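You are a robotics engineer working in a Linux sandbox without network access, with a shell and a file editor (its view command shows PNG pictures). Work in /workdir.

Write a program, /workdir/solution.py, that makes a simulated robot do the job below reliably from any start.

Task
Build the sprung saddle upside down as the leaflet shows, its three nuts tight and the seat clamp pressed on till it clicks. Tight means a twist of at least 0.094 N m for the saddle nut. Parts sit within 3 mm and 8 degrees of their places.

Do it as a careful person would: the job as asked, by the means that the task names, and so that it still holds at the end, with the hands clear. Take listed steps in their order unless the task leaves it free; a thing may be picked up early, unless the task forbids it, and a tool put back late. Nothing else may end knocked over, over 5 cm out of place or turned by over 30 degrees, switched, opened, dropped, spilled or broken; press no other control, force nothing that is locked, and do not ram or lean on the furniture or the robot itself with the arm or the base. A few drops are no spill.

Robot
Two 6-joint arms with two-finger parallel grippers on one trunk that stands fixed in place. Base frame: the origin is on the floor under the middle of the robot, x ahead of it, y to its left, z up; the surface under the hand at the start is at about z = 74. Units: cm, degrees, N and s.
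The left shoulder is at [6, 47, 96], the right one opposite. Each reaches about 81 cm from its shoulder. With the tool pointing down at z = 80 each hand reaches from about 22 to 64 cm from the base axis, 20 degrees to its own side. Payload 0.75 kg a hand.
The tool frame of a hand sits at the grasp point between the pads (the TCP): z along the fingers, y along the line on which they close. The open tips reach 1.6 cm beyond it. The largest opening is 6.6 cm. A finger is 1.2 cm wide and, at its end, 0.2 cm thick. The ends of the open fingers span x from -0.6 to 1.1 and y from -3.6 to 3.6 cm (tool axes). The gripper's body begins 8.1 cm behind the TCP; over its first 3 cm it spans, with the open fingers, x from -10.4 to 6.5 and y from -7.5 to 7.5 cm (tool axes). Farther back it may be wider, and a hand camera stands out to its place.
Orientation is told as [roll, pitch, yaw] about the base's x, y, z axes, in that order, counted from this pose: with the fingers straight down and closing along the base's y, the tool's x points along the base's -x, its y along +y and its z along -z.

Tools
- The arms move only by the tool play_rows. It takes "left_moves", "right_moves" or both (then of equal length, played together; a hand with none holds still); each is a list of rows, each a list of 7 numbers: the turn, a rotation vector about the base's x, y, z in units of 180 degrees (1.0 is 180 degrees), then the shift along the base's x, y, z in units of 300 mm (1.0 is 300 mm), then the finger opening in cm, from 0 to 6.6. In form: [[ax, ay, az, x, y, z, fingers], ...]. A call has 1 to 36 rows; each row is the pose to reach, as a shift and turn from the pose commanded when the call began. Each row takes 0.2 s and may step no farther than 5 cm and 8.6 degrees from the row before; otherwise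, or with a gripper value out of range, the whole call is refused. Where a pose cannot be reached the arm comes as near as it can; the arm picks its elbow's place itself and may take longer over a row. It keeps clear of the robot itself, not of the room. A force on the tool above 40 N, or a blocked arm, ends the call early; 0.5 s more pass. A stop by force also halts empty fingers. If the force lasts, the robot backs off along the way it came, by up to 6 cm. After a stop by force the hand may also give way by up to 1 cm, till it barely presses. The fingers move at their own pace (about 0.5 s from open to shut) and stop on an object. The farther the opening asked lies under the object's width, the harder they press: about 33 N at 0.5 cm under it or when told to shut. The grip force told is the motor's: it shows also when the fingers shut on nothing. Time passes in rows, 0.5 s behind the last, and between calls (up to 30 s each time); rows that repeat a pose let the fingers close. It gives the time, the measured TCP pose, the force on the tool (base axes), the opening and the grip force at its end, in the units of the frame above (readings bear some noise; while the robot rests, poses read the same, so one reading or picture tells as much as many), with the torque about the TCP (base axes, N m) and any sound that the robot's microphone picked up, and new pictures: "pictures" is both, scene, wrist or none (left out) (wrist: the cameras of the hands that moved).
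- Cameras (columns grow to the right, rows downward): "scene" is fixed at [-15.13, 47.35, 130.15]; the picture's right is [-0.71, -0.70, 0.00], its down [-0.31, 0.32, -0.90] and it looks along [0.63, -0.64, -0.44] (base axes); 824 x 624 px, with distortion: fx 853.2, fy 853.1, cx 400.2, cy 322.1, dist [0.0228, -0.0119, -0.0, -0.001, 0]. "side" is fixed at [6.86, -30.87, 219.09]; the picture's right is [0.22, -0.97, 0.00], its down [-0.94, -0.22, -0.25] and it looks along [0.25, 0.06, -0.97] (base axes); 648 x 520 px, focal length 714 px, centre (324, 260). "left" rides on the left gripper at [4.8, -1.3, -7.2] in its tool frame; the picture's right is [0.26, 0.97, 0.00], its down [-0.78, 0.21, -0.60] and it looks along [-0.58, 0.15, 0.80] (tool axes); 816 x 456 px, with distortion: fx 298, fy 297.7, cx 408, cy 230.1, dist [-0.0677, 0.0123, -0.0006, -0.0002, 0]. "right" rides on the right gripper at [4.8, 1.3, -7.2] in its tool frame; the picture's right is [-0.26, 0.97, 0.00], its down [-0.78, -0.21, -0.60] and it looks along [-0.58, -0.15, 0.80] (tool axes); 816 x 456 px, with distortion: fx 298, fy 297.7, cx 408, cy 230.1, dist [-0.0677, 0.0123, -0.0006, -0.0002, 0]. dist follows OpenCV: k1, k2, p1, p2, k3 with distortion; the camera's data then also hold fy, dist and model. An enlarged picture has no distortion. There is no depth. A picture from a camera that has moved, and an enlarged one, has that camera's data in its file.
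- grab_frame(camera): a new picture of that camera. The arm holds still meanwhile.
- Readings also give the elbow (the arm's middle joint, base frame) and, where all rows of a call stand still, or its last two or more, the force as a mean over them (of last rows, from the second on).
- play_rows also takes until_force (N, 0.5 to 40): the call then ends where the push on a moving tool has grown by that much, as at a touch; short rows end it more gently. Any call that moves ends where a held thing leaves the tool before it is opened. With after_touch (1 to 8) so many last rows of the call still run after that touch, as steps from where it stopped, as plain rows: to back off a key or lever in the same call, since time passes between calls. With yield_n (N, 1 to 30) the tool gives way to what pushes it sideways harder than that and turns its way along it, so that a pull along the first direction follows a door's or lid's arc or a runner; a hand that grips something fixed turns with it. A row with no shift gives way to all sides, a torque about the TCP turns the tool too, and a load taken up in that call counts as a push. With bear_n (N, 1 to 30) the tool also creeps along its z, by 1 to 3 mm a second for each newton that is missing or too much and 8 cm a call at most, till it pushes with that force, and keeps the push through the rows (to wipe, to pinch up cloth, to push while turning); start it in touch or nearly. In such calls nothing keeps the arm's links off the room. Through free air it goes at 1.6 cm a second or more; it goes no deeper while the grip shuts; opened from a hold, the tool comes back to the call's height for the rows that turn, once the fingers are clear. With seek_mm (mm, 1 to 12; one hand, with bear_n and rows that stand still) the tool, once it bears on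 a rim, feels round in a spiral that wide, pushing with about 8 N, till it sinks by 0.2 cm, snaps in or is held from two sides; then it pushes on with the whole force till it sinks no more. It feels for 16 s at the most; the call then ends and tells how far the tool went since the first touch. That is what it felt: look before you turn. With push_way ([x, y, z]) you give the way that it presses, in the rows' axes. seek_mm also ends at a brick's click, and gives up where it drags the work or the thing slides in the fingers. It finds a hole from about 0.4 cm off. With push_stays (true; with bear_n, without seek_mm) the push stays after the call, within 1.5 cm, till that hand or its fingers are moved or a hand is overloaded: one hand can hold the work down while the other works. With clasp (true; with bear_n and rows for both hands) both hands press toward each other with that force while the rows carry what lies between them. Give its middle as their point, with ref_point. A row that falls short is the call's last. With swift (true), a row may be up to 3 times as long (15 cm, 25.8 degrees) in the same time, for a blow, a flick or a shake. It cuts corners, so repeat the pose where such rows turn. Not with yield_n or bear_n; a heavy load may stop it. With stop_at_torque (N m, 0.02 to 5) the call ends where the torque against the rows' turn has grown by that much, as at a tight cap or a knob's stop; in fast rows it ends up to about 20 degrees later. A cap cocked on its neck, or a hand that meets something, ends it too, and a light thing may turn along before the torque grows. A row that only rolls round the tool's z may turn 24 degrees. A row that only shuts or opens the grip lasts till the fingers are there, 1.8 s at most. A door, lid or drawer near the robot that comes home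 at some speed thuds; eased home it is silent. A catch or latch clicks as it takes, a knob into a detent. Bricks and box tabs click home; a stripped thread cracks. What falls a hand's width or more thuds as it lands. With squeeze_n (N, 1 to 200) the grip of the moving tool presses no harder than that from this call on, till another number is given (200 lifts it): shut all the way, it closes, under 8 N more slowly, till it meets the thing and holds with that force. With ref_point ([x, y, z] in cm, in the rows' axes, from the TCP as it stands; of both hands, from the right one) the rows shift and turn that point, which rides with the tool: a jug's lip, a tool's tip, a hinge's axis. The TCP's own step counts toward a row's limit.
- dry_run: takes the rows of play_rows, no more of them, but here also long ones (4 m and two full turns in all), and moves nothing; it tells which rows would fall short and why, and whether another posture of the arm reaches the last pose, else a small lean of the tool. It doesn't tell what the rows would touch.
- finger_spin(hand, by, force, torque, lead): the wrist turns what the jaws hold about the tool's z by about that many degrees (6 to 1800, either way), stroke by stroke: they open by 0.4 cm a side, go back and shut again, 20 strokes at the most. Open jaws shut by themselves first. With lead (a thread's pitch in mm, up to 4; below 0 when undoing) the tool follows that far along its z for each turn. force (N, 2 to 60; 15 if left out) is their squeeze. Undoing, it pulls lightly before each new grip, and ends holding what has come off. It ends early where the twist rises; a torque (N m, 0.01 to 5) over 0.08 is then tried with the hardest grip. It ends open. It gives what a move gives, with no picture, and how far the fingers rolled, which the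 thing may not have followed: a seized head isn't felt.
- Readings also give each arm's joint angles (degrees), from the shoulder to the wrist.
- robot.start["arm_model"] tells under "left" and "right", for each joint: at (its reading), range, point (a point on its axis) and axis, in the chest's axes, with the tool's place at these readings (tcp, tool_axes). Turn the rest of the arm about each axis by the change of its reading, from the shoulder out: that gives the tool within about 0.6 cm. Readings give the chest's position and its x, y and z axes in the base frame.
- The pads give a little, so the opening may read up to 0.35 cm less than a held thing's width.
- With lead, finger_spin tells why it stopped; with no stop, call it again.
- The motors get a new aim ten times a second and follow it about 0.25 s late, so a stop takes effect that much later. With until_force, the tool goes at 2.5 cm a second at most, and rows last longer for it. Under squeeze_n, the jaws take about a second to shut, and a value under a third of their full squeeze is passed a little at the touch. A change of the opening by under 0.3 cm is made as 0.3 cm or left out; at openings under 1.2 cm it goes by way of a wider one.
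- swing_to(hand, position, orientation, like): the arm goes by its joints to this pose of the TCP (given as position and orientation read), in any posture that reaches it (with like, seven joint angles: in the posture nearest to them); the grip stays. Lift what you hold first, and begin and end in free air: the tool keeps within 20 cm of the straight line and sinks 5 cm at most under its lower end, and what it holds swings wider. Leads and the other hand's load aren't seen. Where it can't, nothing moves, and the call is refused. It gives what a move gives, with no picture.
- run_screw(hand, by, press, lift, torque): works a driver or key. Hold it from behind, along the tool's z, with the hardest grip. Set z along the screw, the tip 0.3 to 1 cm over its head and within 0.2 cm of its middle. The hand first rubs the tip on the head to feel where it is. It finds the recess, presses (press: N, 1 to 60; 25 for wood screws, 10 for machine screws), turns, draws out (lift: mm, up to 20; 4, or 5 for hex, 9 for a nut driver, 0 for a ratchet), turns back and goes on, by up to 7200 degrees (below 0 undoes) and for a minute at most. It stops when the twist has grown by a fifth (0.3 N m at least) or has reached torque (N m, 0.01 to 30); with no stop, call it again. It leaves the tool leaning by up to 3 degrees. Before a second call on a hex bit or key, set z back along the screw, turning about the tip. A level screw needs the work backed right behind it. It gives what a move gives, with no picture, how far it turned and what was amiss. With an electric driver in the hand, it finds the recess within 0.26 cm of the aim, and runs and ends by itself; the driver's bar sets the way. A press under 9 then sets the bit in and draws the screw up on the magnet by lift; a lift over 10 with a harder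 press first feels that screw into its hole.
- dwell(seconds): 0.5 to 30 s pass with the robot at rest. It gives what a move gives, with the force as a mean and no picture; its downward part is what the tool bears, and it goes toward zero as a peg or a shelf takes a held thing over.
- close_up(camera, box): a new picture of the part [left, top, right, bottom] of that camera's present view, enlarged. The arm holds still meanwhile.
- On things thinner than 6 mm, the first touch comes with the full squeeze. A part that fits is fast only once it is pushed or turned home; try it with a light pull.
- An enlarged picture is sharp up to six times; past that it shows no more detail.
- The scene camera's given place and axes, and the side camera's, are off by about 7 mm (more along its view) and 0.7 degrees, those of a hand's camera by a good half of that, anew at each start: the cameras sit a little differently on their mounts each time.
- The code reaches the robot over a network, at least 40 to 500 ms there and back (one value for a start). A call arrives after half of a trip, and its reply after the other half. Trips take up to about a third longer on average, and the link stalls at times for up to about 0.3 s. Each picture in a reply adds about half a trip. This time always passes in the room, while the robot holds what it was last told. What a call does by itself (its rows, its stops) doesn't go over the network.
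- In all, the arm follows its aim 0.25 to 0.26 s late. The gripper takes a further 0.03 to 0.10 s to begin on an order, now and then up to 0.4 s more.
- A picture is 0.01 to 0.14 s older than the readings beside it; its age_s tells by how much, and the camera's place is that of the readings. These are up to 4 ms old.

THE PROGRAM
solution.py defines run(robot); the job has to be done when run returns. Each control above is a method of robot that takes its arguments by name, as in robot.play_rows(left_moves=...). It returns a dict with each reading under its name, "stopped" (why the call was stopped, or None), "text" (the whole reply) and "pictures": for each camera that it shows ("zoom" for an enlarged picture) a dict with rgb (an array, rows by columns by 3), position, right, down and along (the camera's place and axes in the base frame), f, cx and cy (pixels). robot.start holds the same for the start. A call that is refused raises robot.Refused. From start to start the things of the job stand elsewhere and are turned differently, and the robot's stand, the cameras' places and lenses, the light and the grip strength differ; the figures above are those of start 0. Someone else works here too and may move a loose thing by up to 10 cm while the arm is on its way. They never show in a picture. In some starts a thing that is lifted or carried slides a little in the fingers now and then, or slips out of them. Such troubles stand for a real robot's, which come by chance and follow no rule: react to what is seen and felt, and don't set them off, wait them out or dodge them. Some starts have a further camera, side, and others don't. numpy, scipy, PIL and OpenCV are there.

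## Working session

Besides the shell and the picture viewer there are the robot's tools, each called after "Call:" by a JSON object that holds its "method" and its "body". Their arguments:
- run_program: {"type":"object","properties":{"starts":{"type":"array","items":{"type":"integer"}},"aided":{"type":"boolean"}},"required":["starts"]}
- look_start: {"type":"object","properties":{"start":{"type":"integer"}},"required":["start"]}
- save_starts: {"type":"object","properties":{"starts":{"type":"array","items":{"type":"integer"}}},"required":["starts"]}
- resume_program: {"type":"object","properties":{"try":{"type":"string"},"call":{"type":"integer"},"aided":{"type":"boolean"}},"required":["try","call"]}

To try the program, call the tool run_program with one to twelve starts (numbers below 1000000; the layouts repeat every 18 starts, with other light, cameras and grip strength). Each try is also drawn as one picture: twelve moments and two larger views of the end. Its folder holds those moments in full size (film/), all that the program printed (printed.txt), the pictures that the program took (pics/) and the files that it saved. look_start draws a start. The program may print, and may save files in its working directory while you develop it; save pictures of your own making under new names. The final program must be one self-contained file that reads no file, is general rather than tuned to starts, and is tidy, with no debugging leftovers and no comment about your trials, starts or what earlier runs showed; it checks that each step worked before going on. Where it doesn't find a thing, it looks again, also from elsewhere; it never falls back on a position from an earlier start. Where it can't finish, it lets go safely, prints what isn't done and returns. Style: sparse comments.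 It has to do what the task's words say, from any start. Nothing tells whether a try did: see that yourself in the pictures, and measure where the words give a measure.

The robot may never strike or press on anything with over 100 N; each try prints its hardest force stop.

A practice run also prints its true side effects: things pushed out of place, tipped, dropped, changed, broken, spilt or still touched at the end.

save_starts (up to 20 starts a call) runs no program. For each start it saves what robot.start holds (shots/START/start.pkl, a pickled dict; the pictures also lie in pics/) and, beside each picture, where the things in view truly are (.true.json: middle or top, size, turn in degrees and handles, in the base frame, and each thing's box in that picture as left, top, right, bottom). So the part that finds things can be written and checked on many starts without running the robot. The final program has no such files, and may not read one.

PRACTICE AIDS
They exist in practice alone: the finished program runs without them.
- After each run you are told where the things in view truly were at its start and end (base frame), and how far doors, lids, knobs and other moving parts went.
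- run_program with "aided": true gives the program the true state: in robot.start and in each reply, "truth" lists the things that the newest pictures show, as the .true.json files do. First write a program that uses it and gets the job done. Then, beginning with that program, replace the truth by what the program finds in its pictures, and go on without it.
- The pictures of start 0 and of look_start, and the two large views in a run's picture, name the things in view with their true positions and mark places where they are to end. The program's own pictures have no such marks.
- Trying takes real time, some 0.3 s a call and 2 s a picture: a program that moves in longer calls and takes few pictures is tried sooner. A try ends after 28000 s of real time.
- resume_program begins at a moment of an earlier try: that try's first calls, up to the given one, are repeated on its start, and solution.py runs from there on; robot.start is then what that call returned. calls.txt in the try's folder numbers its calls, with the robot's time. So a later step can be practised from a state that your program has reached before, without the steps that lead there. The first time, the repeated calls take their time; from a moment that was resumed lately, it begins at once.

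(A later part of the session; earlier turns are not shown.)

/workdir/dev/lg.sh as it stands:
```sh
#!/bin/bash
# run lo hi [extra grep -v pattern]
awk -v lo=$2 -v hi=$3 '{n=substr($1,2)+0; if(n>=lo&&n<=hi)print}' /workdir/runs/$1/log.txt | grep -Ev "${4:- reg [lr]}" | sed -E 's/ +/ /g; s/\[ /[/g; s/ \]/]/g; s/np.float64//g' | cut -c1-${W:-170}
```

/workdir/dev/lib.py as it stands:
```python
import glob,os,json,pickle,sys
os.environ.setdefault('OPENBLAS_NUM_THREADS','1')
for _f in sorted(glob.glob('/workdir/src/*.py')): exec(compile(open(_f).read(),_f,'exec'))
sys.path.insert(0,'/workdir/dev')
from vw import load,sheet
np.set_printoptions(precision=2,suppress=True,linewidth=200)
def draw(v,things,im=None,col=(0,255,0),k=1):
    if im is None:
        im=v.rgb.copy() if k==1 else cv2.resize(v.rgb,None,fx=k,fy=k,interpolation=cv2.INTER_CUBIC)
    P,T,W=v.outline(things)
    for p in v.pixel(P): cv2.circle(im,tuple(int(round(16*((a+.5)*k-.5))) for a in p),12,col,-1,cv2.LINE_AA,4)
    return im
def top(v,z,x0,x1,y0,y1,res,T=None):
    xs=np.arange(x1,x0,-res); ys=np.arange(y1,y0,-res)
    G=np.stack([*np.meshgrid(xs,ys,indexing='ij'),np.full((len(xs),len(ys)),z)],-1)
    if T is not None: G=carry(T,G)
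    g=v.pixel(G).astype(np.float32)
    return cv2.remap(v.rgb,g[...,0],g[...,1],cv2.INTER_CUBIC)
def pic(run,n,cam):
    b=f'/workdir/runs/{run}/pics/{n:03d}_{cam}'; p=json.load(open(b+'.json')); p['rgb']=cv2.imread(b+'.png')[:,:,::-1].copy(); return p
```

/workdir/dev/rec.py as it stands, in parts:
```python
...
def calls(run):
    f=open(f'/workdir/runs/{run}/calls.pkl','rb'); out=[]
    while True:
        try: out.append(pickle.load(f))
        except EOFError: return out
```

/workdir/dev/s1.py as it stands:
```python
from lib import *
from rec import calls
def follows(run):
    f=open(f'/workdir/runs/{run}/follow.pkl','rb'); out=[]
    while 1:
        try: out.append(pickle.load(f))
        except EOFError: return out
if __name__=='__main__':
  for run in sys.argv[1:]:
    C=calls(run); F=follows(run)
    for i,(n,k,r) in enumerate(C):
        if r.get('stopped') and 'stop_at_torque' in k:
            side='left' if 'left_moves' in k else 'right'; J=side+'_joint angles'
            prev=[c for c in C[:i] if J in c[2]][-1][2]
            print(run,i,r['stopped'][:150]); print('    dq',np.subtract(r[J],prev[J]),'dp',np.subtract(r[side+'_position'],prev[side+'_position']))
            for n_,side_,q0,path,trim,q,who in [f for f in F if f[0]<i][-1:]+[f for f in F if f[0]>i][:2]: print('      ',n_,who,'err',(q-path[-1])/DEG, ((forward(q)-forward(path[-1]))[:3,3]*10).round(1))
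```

```bash
cd /workdir; ls runs | tail -12; dev/lg.sh 021_start5 0 330 | head -150
```

```text
019_start3
019_start4
020_start13
020_start2
020_start6
020_start8
021_start0
021_start1
021_start3
021_start4
021_start5
021_start7
[37 68s] find_parts cpu 11.0 missing [] leaflet (array([30.03, 8.79]), 5)
[37 68s] found rail frame [0.45 -34.35 75.02] yaw 79 tilt 6.7 err [-0.05 -0.05 0.12] yaw -11.0 tilt 7
[37 68s] found cushion [1.01 36.3 74.44] yaw -0 tilt 1.0 err [0.01 -0. 0.04] yaw 61.0 tilt 0
[37 68s] found cushion [-0.8 14.63 75.3] yaw -0 tilt 1.5 err [0. 0.03 0.] yaw 169.0 tilt 0
[37 68s] found spring [10.67 15.54 77.46] yaw 0 tilt 0.5 err [-0.03 0.04 0.06] yaw -71.0 tilt 0
[37 68s] found spacer [-16.59 17.64 75.02] yaw 2 tilt 88.2 err [-0.09 0.04 0.02] yaw -88.0 tilt 90
[37 68s] found washer [-3.5 23.53 75.85] yaw -0 tilt 1.5 err [-0. 0.03 0.05] yaw -90.0 tilt 0
[37 68s] found washer [-3.51 29.03 75.8] yaw -0 tilt 2.2 err [-0.01 0.03 0.] yaw -90.0 tilt 0
[37 68s] found nut [-10.58 23.54 76.12] yaw -0 tilt 12.8 err [-0.08 0.04 0.12] yaw -90.0 tilt 0
[37 68s] found nut [-10.54 18.07 76.1] yaw -58 tilt 8.3 err [-0.04 0.07 0.1] yaw -90.0 tilt 0
[37 68s] found nut [-10.58 29.03 76.06] yaw -0 tilt 12.8 err [-0.08 0.03 0.06] yaw -90.0 tilt 0
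[37 68s] found seat clamp [-13.91 -15.6 76.34] yaw 136 tilt 74.2 err [-0.01 -0. -0.06] yaw -134.0 tilt 73
[37 68s] found spring [13.93 37.48 75.78] yaw 91 tilt 89.7 err [0.03 -0.02 0.08] yaw 1.0 tilt 90
[38 83s] CHECKPOINT 0 cushion on the right stud cpu 19
[41 88s] pick right cushion [-0.8 14.63 75.3] yaw -0 tilt 1.5 err [0. 0.03 0.] yaw 169.0 tilt 0 lean 12 q [46. 45. 79. 0. 43. 18.]
[44 93s] sight 0.59 cushion [-0.77 14.64 75.27] yaw 0 tilt 0.0 err [0.03 0.04 -0.03] yaw 169.0 tilt 0
[45 96s] settled 1 [[-0.3, -0.1, -0.5]]
[48 101s] settled 3 [[0.0, -0.4, -0.3]]
[53 106s] grip 0.65 open 3.83 at [0.43 -0.03 1.76] cushion [-0.58 14.64 78.28] yaw 0 tilt 1.8 err [0.12 0.04 -0.22] yaw 169.0 tilt 0
[57 110s] grip 0.65 open 3.8 at [0.42 -0.03 1.78] cushion [7.49 -4.72 88.75] yaw -15 tilt 0.8 err [0.09 0.08 -0.15] yaw 158.0 tilt 1
[58 113s] settled 1 [[0.4, 0.4, -1.0]]
[60 113s] grip 0.66 open 3.8 at [0.42 -0.03 1.77] cushion [7.25 -4.77 87.02] yaw -15 tilt 0.2 err [0.05 0.03 -0.18] yaw 158.0 tilt 2
[64 120s] settled 4 [[-0.3, -0.4, -0.2]]
[65 124s] wriggled 0.1 [0.5 0.6 0.1]
[67 124s] grip 0.67 open 3.8 at [0.42 -0.02 1.76] cushion [7.22 -4.76 86.09] yaw -15 tilt 0.4 err [0.12 0.04 -0.11] yaw 158.0 tilt 2
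[68 128s] lowered to 5.1 [0.05 5.17] [0.8, 0.3, 1.3]
[69 130s] lowered to 2.6 [0.04 2.6] [0.6, 0.8, -1.2]
[70 132s] lowered to 0.5 [0.03 0.54] [1.7, -0.1, -1.2]
[74 136s] seat 0.87 cushion [7.08 -4.85 78.89] yaw -0 tilt 0.1 err [-0.02 0.05 -0.01] yaw 158.0 tilt 0 saddle [-0.09 0.01] -0.25
[74 136s] >> done: cushion on the right stud
[75 138s] CHECKPOINT 1 cushion on the left stud cpu 20
[78 142s] pick left cushion [1.01 36.3 74.44] yaw -0 tilt 1.0 err [0.01 -0. 0.04] yaw 61.0 tilt 0 lean 11 q [-40. 42. 87. -1. 40. 9.]
[81 147s] sight 0.61 cushion [1.08 36.25 74.36] yaw 0 tilt 0.2 err [0.08 -0.05 -0.04] yaw 61.0 tilt 0
[82 149s] settled 1 [[-0.2, 0.3, -0.6]]
[83 151s] settled 1 [[0.1, 0.0, -0.5]]
[88 156s] grip 0.65 open 3.8 at [0.43 0.04 1.74] cushion [1.21 36.19 77.36] yaw -0 tilt 1.8 err [0.11 -0.01 -0.14] yaw 61.0 tilt 0
[88 156s] set_down left (array([-4. , 18. , 75.3]), (0.0))
[92 161s] grip 0.68 open 3.8 at [0.43 0.04 1.74] cushion [-3.9 18.01 78.17] yaw -15 tilt 0.2 err [0.1 -0.09 -0.13] yaw 46.0 tilt 2
[93 164s] settled 1 [[0.2, 0.6, 0.3]]
[94 165s] settled 1 [[0.5, 1.0, -1.0]]
[98 169s] sight 0.62 cushion [-4.05 18.22 75.25] yaw -16 tilt 0.1 err [0.05 0.02 -0.05] yaw 46.0 tilt 0
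[101 175s] pick right cushion [-4.05 18.22 75.25] yaw -16 tilt 0.1 err [0.05 0.02 -0.05] yaw 46.0 tilt 0 lean 12 q [51. 46. 77. 1. 44. 8.]
[104 180s] sight 0.58 cushion [-4.04 18.28 75.21] yaw -16 tilt 0.1 err [0.06 0.08 -0.09] yaw 46.0 tilt 0
[105 183s] settled 1 [[0.1, 1.0, 0.1]]
[107 186s] settled 2 [[-0.1, 0.3, 1.3]]
[112 192s] grip 0.65 open 3.86 at [0.51 -0.03 1.91] cushion [-3.89 18.28 78.34] yaw -15 tilt 1.6 err [0.11 0.08 -0.16] yaw 46.0 tilt 0
[116 195s] grip 0.65 open 3.86 at [0.51 -0.03 1.91] cushion [7.27 6.69 88.79] yaw -30 tilt 0.4 err [0.07 0.09 -0.21] yaw 31.0 tilt 1
[117 198s] settled 1 [[-0.5, -0.0, 0.1]]
[119 198s] grip 0.68 open 3.86 at [0.5 -0.03 1.92] cushion [7.15 6.75 87.12] yaw -30 tilt 0.2 err [0.15 0.05 -0.18] yaw 31.0 tilt 2
[120 200s] settled 1 [[-0.1, -0.6, 0.2]]
[121 205s] wriggled 0.1 [-0.3 -0.1 -1.4]
[123 205s] grip 0.66 open 3.86 at [0.51 -0.03 1.91] cushion [7.18 6.71 85.96] yaw -30 tilt 0.1 err [0.08 0.11 -0.14] yaw 31.0 tilt 2
[124 208s] lowered to 5.1 [0.09 5.01] [1.5, -0.4, -1.5]
[125 210s] lowered to 2.6 [0.13 2.66] [3.0, 2.5, -0.9]
[126 213s] lowered to 0.5 [0.08 0.46] [2.9, 2.5, -0.6]
[130 216s] seat 0.88 cushion [7.09 6.71 78.91] yaw -0 tilt 0.2 err [-0.01 0.01 0.01] yaw 31.0 tilt 0 saddle [-0.11 -0.05] -0.2
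[130 216s] >> done: cushion on the left stud
[131 218s] CHECKPOINT 2 spring on the right stud cpu 22
[133 218s] pick right spring [10.67 15.54 77.46] yaw 0 tilt 0.5 err [-0.03 0.04 0.06] yaw -72.0 tilt 0 lean 24 q [45. 63. 39. -20. 66. 67.]
[136 222s] sight 0.76 spring [10.78 15.54 77.36] yaw -0 tilt 0.3 err [0.08 0.04 -0.04] yaw -72.0 tilt 0
[138 226s] settled 2 [[0.9, 0.2, 0.8]]
[142 232s] settled 4 [[0.4, 0.3, -0.3]]
[147 238s] grip 0.62 open 3.45 at [0.45 -0.02 1.26] spring [10.85 15.62 80.04] yaw 0 tilt 0.4 err [0.15 0.02 -0.06] yaw -71.0 tilt 0
[151 242s] grip 0.65 open 3.45 at [0.5 -0. 1.18] spring [7.13 -4.75 90.61] yaw -0 tilt 0.8 err [0.03 0.05 0.01] yaw -71.0 tilt 1
[154 247s] settled 3 [[0.3, -0.1, -0.1]]
[156 247s] grip 0.67 open 3.45 at [0.5 -0.01 1.19] spring [7.11 -4.9 89.16] yaw -0 tilt 0.2 err [0.01 -0. 0.06] yaw -71.0 tilt 0
[162 257s] settled 6 [[-0.6, -0.7, -1.3]]
[163 262s] wriggled 0.1 [-0.3 -0.7 -2.7]
[165 262s] grip 0.7 open 3.45 at [0.5 -0. 1.18] spring [7.07 -4.96 87.91] yaw -0 tilt 0.3 err [-0.03 0.04 0.01] yaw -71.0 tilt 0
[166 264s] lowered to 4.3 [0.06 4.2] [3.1, 2.7, -0.6]
[167 267s] lowered to 1.8 [0.03 1.65] [0.7, 0.2, -2.1]
[168 269s] lowered to 0.25 [0.05 0.04] [-0.6, -0.1, -1.5]
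[172 272s] seat 0.78 spring [7.07 -4.99 81.76] yaw -0 tilt 0.4 err [0.07 0.01 -0.04] yaw -71.0 tilt 0 saddle [-0.15 -0.08] -0.38
[172 272s] >> done: spring on the right stud
[173 274s] CHECKPOINT 3 spring on the left stud cpu 23
[176 278s] pick left spring [13.93 37.48 75.78] yaw 91 tilt 89.7 err [0.03 -0.02 0.08] yaw 1.0 tilt 90 lean 45 q [-17. 60. 61. -51. 58. -77.]
[179 283s] sight 0.42 spring [13.94 37.5 75.79] yaw 91 tilt 90.0 err [0.04 -0. 0.09] yaw 1.0 tilt 90
[180 286s] settled 1 [[0.4, 0.0, 0.1]]
[181 288s] settled 1 [[-0.1, -0.1, 0.1]]
[186 293s] grip 0.46 open 3.45 at [0.54 0.01 1.2] spring [13.64 37.51 78.52] yaw 91 tilt 88.1 err [0.04 0.01 0.02] yaw 2.0 tilt 88
[186 293s] set_down left (array([-8. , 10. , 77.4]), (0.0))
[190 301s] grip 0.62 open 3.45 at [0.53 0.02 1.19] spring [-7.89 10.17 79.9] yaw -30 tilt 0.2 err [0.01 0.07 0.] yaw -86.0 tilt 0
[191 304s] settled 1 [[-0.4, -0.5, -1.3]]
[192 305s] settled 1 [[-0.6, 0.7, -0.0]]
[196 308s] sight 0.71 spring [-8.04 10.07 77.37] yaw -30 tilt 0.1 err [0.06 -0.03 -0.03] yaw -86.0 tilt 0
[199 315s] pick right spring [-8.04 10.07 77.37] yaw -30 tilt 0.1 err [0.06 -0.03 -0.03] yaw -86.0 tilt 0 lean 12 q [51. 30. 101. -8. 38. 44.]
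[202 320s] sight 0.77 spring [-8.03 10.08 77.29] yaw -30 tilt 0.3 err [0.07 -0.02 -0.11] yaw -86.0 tilt 0
[203 322s] settled 1 [[0.1, 0.1, 0.4]]
[204 324s] settled 1 [[0.1, -0.7, -0.4]]
[209 329s] grip 0.71 open 3.45 at [0.35 -0.02 1.13] spring [-8.03 9.84 80.18] yaw -30 tilt 0.2 err [0.07 0.04 -0.12] yaw -86.0 tilt 0
[213 332s] grip 0.71 open 3.45 at [0.38 -0.01 1.1] spring [7.07 6.54 90.43] yaw -15 tilt 0.6 err [0.07 0.04 0.03] yaw -72.0 tilt 0
[216 338s] settled 3 [[-0.9, -0.7, -1.4]]
[218 338s] grip 0.71 open 3.45 at [0.38 -0. 1.1] spring [7.07 6.59 89.05] yaw -15 tilt 0.3 err [0.07 0.09 -0.05] yaw -71.0 tilt 0
[220 342s] settled 2 [[0.1, 0.0, -0.1]]
[221 346s] wriggled 0.1 [-1.1 0. -1.5]
[223 346s] grip 0.73 open 3.45 at [0.38 -0.01 1.1] spring [7.05 6.65 88.02] yaw -15 tilt 0.2 err [0.05 0.05 -0.08] yaw -72.0 tilt 0
[224 349s] lowered to 4.3 [0.05 4.27] [-1.4, -0.5, -2.7]
[225 351s] lowered to 1.8 [0.08 1.91] [3.9, 3.2, -1.4]
[226 354s] lowered to 0.25 [0.09 0.29] [-3.9, -1.0, -3.6]
[230 357s] seat 0.73 spring [7.04 6.69 81.73] yaw -0 tilt 0.4 err [0.04 0.09 -0.07] yaw -72.0 tilt 0 saddle [-0.2 -0.1] 0.01
[230 357s] >> done: spring on the left stud
[231 359s] CHECKPOINT 4 spacer on the nose stud cpu 26
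[233 359s] pick right spacer [-16.59 17.64 75.02] yaw 2 tilt 88.2 err [-0.09 0.04 0.02] yaw -88.0 tilt 90 lean 2 q [62. 41. 87. 5. 51. 58.]
[236 363s] sight 0.63 spacer [-16.54 17.66 75.] yaw 2 tilt 89.9 err [-0.04 0.06 -0.] yaw -88.0 tilt 90
[237 366s] settled 1 [[0.6, 0.2, 0.7]]
[243 375s] settled 6 [[0.3, 0.1, -0.5]]
[248 380s] grip 0.6 open 1.88 at [-0.84 -0.03 1.2] spacer [-16.52 17.58 78.09] yaw 1 tilt 89.7 err [0.08 0.08 -0.01] yaw -85.0 tilt 91
[248 380s] set_down right (array([-12. , 12. , 75.89]), (90.0))
[252 387s] grip 0.64 open 1.86 at [-0.84 -0.02 1.2] spacer [-11.94 11.98 78.63] yaw 120 tilt 89.9 err [-0.04 0.08 -0.07] yaw 35.0 tilt 91
[253 390s] settled 1 [[0.4, 0.2, 0.7]]
[254 391s] settled 1 [[0.2, 0.2, 0.8]]
[258 395s] sight 0.59 spacer [-11.91 11.92 75.92] yaw 120 tilt 89.8 err [-0.01 0.02 0.02] yaw 30.0 tilt 90
[260 395s] pick right spacer [-11.91 11.92 75.92] yaw 120 tilt 89.8 err [-0.01 0.02 0.02] yaw 30.0 tilt 90 lean 45 q [69. 56. 67. -30. 88. 139.]
[263 403s] sight 0.61 spacer [-11.86 11.91 75.86] yaw 120 tilt 89.9 err [0.04 0.01 -0.04] yaw 30.0 tilt 90
[264 406s] settled 1 [[-0.4, 0.1, 1.7]]
[265 408s] settled 1 [[0.1, -0.6, -0.5]]
[270 413s] grip 0.68 open 1.86 at [0.3 -0. 0.95] spacer [-11.91 12. 79.22] yaw 120 tilt 90.0 err [-0.01 0. 0.02] yaw 31.0 tilt 90
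[274 420s] grip 0.74 open 1.86 at [0.31 0. 0.94] spacer [-9.03 0.82 86.61] yaw -105 tilt 0.2 err [-0.03 0.02 0.01] yaw -117.0 tilt 180
[275 422s] settled 1 [[-0.8, -0.8, 0.2]]
[277 422s] grip 0.72 open 1.86 at [0.31 0. 0.94] spacer [-9.08 0.77 85.22] yaw -105 tilt 0.2 err [-0.08 0.07 0.02] yaw -117.0 tilt 179
[279 426s] settled 2 [[-0.3, -0.1, -1.4]]
[280 431s] wriggled 0.1 [-1.1 -0.6 -0.5]
[282 431s] grip 0.72 open 1.86 at [0.31 0. 0.94] spacer [-9.09 0.8 84.13] yaw -105 tilt 0.2 err [-0.09 0.1 0.03] yaw -117.0 tilt 180
[283 434s] lowered to 2.1 [0.04 2.12] [4.1, 5.8, -0.5]
[284 436s] lowered to 0.25 [0.08 0.28] [-0.6, 0.2, -0.2]
[288 440s] seat 0.91 spacer [-9.1 0.85 80.02] yaw 0 tilt 0.2 err [-0.1 0.05 0.02] yaw -117.0 tilt 180 saddle [-0.26 -0.13] 0.15
[288 440s] >> done: spacer on the nose stud
[289 442s] CHECKPOINT 5 rail frame cpu 28
[291 442s] pick right rail frame [0.45 -34.35 75.02] yaw 79 tilt 6.7 err [-0.05 -0.05 0.12] yaw -11.0 tilt 7 lean 7 q [-10. 29. 110. -7. 41. -82.]
[294 446s] sight 0.8 rail frame [0.45 -34.36 75.02] yaw 79 tilt 6.6 err [-0.05 -0.06 0.12] yaw -11.0 tilt 7
[295 449s] settled 1 [[0.8, -0.5, 0.2]]
[296 451s] settled 1 [[-0.5, -0.1, 0.1]]
[301 456s] grip 0.77 open 5.05 at [0.31 -0. 0.99] rail frame [0.51 -34.32 77.9] yaw 80 tilt 6.4 err [-0.09 -0.02 0.1] yaw -10.0 tilt 7
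[305 461s] grip 0.72 open 5.05 at [0.29 0. 0.97] rail frame [-1.18 0.73 87.07] yaw 0 tilt 0.6 err [0.02 0.03 0.07] yaw -90.0 tilt 1
[307 466s] settled 2 [[0.2, -0.1, -1.2], [0.3, -0.1, -1.1], [0.3, -0.2, -1.0]]
[309 466s] grip 0.69 open 5.05 at [0.29 0. 0.97] rail frame [-0.96 0.79 85.61] yaw 0 tilt 0.2 err [-0.06 -0.01 0.11] yaw -90.0 tilt 1
[312 471s] settled 3 [[-0.3, 0.1, -1.2], [-0.4, 0.1, -1.7], [-0.4, 0.3, -1.1]]
[313 476s] wriggled 0.1 [-1.3 -0.2 -2.1]
[315 476s] grip 0.69 open 5.05 at [0.3 0. 0.97] rail frame [-1.09 0.78 84.47] yaw 0 tilt 0.1 err [0.01 -0.02 0.07] yaw -90.0 tilt 0
[316 478s] lowered to 0.25 [0.08 0.3] [-0.9, -0.3, -2.3]
[320 482s] seat 0.69 rail frame [-1.01 0.82 83.3] yaw 0 tilt 0.3 err [-0.01 0.02 0.1] yaw -90.0 tilt 0 saddle [-0.22 -0.16] 0.16
[320 482s] >> done: rail frame
[321 484s] CHECKPOINT 6 washer on the right stud cpu 30
[323 484s] pick right washer [-3.5 23.53 75.85] yaw -0 tilt 1.5 err [-0. 0.03 0.05] yaw -90.0 tilt 0 lean 12 q [53. 54. 59. 3. 54. 8.]
[326 487s] sight 0.55 washer [-3.52 23.54 75.85] yaw 0 tilt 0.1 err [-0.02 0.04 0.05] yaw -90.0 tilt 0
[327 490s] settled 1 [[-1.2, -0.3, 0.6]]
[328 492s] settled 1 [[-0.5, 0.1, 0.8]]
```

```bash
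cd /workdir; cat dev/rec.py dev/keep.py dev/mk.py dev/s3.py; ls data; du -sh data runs; df -h /workdir | tail -1
```

```text
import pickle,time
class Rec:
    """dev only: logs every call"""
    def __init__(s,robot):
        s._r=robot; s.start=robot.start; s.Refused=robot.Refused; s._f=open('calls.pkl','wb'); s.n=0; s.t=0; s.truth=robot.start.get('truth')
        pickle.dump(('start',{},{k:v for k,v in robot.start.items() if k!='pictures'}),s._f)
    def __getattr__(s,name):
        f=getattr(s._r,name)
        def g(**k):
            r=f(**k); s.n+=1; s.t=r.get('t',s.t); s.truth=r.get('truth') or s.truth
            pickle.dump((name,k,{a:b for a,b in r.items() if a!='pictures'}),s._f); s._f.flush(); return r
        return g
def calls(run):
    f=open(f'/workdir/runs/{run}/calls.pkl','rb'); out=[]
    while True:
        try: out.append(pickle.load(f))
        except EOFError: return out
import lib,pickle,cv2,numpy as np
def _names():
    N={k:v for k,v in vars(lib).items() if isinstance(v,(lib.Shape,lib.Kind))}
    N.update({'shape '+k.name:k.shape for k in lib.KINDS}); N.update({f'finger{s}':f for s,f in lib.FINGERS.items()}); return N
def _view(d):
    v=lib.View.__new__(lib.View); v.__dict__.update(d); v.rgb=cv2.imdecode(d['rgb'],1)
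    v.tone=np.sqrt(cv2.GaussianBlur(v.rgb.astype(np.float32),(0,0),0.7)+8)*20; return v
def dump(x,path,robot=None):
    ids={id(v):k for k,v in _names().items()}
    if robot is not None: ids[id(robot)]='robot'
    class P(pickle.Pickler):
        def persistent_id(s,o): return ids.get(id(o))
        def reducer_override(s,o):
            if isinstance(o,lib.View): return _view,({**{k:v for k,v in o.__dict__.items() if k!='tone'},'rgb':cv2.imencode('.png',o.rgb)[1]},)
            return NotImplemented
    with open(path,'wb') as f: P(f).dump(x)
def undump(path,robot=None):
    N={**_names(),'robot':robot}
    class U(pickle.Unpickler):
        def persistent_load(s,k): return N[k]
    return U(open(path,'rb')).load()
from replay import *
import lib,cases
run=sys.argv[1]
class Play(Fake):
    class Refused(Exception): pass
    truth=None
    def __getattr__(s,name):
        def g(**k):
            s.i+=1; n,kw,r,f=s.H[s.i]
            if n=='dwell': s.i+=1; n,kw,r,f=s.H[s.i]
            assert n==name,(s.i,n,name); s.truth=r.get('truth') or s.truth
            return s.reply() if f else r
        return g
    def grab_frame(s,**k): return s.__getattr__('grab_frame')(**k)
    def close_up(s,**k): return s.__getattr__('close_up')(**k)
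R=Play(run); cases.install(f'/workdir/data/{run}',lambda:(R.i,R.truth))
lib.print=lambda *a:None
try: lib.run(R)
except Exception as e: print(run,'ended',R.i,len(R.H),repr(e))
print(run,R.i,len(R.H))
from s1 import *
rows=[]
for run in sys.argv[1:]:
    C=calls(run); stale={'left':False,'right':False}; S=[]
    for n,k,r in C:
        for s in stale:
            if r.get('stopped') and s+'_moves' in k: stale[s]=True
            if n=='swing_to' and k['hand']==s: stale[s]=False
        S.append(dict(stale))
    for n,side,q0,path,trim,q,who in follows(run):
        if S[n][side] or who not in('glide','trim_wrist'): continue
        step=path[-1]-q0; way=np.sign(step); tr=np.where(way<0,trim[0],trim[1])
        rows.append([int(run.split('start')[1])*2+(side=='left'),who=='trim_wrist',*(path[-1]/DEG),*(step/DEG),*((q-path[-1])/DEG),*(tr/DEG),*((forward(q)-forward(path[-1]))[:3,3]*10)])
A=np.array(rows); G=A[A[:,1]==0]; goal,step,err,tr,xyz=G[:,2:8],G[:,8:14],G[:,14:20],G[:,20:26],G[:,26:]
print(len(G))
for j in range(5):
    print('joint',j+1)
    for lo,hi in [(-99,-2),(-2,-.7),(-.7,-.3),(-.3,-.1),(-.1,-.04),(-.04,.04),(.04,.1),(.1,.3),(.3,.7),(.7,2),(2,99)]:
        m=(step[:,j]>=lo)&(step[:,j]<hi)
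        if m.sum()>5: print(f'   {lo:5} {hi:5} n {m.sum():4} err {np.median(err[m,j]):6.2f} sd {1.48*np.median(abs(err[m,j]-np.median(err[m,j]))):.2f}  trim {tr[m,j].mean():.2f} slope {np.polyfit(tr[m,j],err[m,j].clip(-1,1),1)[0]:.2f}')
big=norm(step[:,1:3],axis=1)>1
for lo,hi in[(0,40),(40,50),(50,60),(60,80),(80,180)]:
    m=(goal[:,2]>lo)&(goal[:,2]<=hi); W=A[(A[:,1]==1)&(A[:,4]>lo)&(A[:,4]<=hi)]
    print(lo,hi,'big',(m&big).sum(),xyz[m&big].std(0),'small',(m&~big).sum(),xyz[m&~big].std(0),'wrist',len(W),W[:,26:].std(0))
021_start0
021_start1
021_start3
021_start4
021_start5
021_start7
465M	data
2.4G	runs
/dev/vda        252G  4.9G   77G   6% /
```

```bash
cd /workdir/dev; cat > s4.py <<'E'
from s1 import *
for run in sys.argv[1:]:
    C=calls(run); stale={'left':False,'right':False}; S=[]
    for n,k,r in C:
        for s in stale:
            if r.get('stopped') and s+'_moves' in k: stale[s]=True
            if n=='swing_to' and k['hand']==s: stale[s]=False
        S.append(dict(stale))
    for sd in('left','right'):
        R=[]
        for n,side,q0,path,trim,q,who in follows(run):
            if S[n][side] or who!='glide' or side!=sd: continue
            step=path[-1]-q0; way=np.sign(step); tr=np.where(way<0,trim[0],trim[1])
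            R.append([step/DEG,(q-path[-1]-tr)/DEG,(q-path[-1])/DEG])
        if len(R)<20: continue
        R=np.array(R); out=''
        for j in range(5):
            for s in(-1,1):
                m=R[:,0,j]*s>.1
                out+=f' {np.median(R[m,1,j]):5.2f}' if m.sum()>3 else '    - '
            out+=' |'
        rs=lambda a:1.48*np.median(abs(a),0)
        print(run,sd[0],len(R),out,'with',rs(R[:,2])[:5],'without',rs(R[:,1])[:5])
E
python s4.py 021_start{0,1,3,4,5,7}; tail -5 ../runs/021_start5/log.txt; ls ../runs/021_start5; grep -n "saddle top" ../runs/021_start5/*.txt | head
```

```text
021_start0 r 101   0.04  0.09 | -0.13  0.09 | -0.07  0.04 |  0.02 -0.10 |  0.02  0.05 | with [0.05 0.16 0.17 0.12 0.17] without [0.08 0.18 0.15 0.13 0.18]
021_start1 l 35     -  -0.01 |  0.26 -0.11 |  0.16  0.05 | -0.03  0.10 |  0.04 -0.09 | with [0.04 0.25 0.13 0.12 0.16] without [0.04 0.27 0.13 0.14 0.2 ]
021_start1 r 27     -  -0.00 |  0.05  0.00 | -0.16 -0.02 |  0.01  0.09 |  0.18  0.01 | with [0.04 0.12 0.36 0.13 0.16] without [0.04 0.12 0.21 0.14 0.22]
021_start3 l 77   0.01  0.07 | -0.11  0.06 | -0.13  0.00 |  0.07  0.02 |  0.07 -0.02 | with [0.04 0.21 0.22 0.13 0.23] without [0.05 0.22 0.21 0.14 0.19]
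021_start3 r 37  -0.02    -  |  0.21 -0.02 | -0.02  0.05 | -0.02 -0.05 |  0.03  0.05 | with [0.03 0.22 0.24 0.11 0.28] without [0.04 0.19 0.23 0.12 0.15]
021_start4 l 41   0.00    -  | -0.04 -0.07 | -0.02  0.13 |  0.06 -0.02 |  0.03 -0.04 | with [0.03 0.1  0.3  0.14 0.25] without [0.03 0.12 0.32 0.17 0.21]
021_start4 r 94     -  -0.06 |  0.00  0.16 | -0.16 -0.12 |  0.15  0.05 |  0.09 -0.09 | with [0.03 0.12 0.18 0.1  0.16] without [0.04 0.19 0.25 0.14 0.17]
021_start5 r 133     -  -0.02 | -0.09  0.09 |  0.02 -0.01 | -0.02  0.08 | -0.05 -0.08 | with [0.04 0.16 0.15 0.13 0.15] without [0.05 0.18 0.13 0.13 0.18]
021_start7 l 86  -0.02  0.01 | -0.04  0.04 | -0.01  0.05 | -0.10 -0.08 | -0.05 -0.05 | with [0.03 0.21 0.33 0.17 0.24] without [0.03 0.2  0.35 0.19 0.25]
021_start7 r 117  -0.01 -0.05 | -0.06  0.16 | -0.11 -0.10 | -0.01 -0.03 |  0.05 -0.01 | with [0.04 0.21 0.31 0.13 0.22] without [0.06 0.24 0.27 0.1  0.22]
[940 1579s]       reg right board 0.81 136 [ 0.   -0.01  0.01] [ 0.1 -0.  -0. ] chi 0.1
[941 1579s]       reg right saddle 0.79 419 [ 0.   -0.   -0.02] [ 0.1 -0.1  0. ] chi 0.0
[941 1579s]    seat 0.63 seat clamp [-0.01  0.67 85.71] yaw -1 tilt 0.2 err [-0.01 -0.03  0.01] yaw -91.0 tilt 0 saddle [ 0.17 -0.3 ] -0.45
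[941 1579s] >> done: seat clamp
[942 1584s] END cpu 58
calls.pkl
calls.txt
ck_0.pkl
ck_1.pkl
ck_10.pkl
ck_11.pkl
ck_2.pkl
ck_3.pkl
ck_4.pkl
ck_5.pkl
ck_6.pkl
ck_7.pkl
ck_8.pkl
ck_9.pkl
dbg
film
film.png
follow.pkl
log.txt
pics
printed.txt
solution.py
views_37.pkl
views_398.pkl
views_880.pkl
views_905.pkl
```

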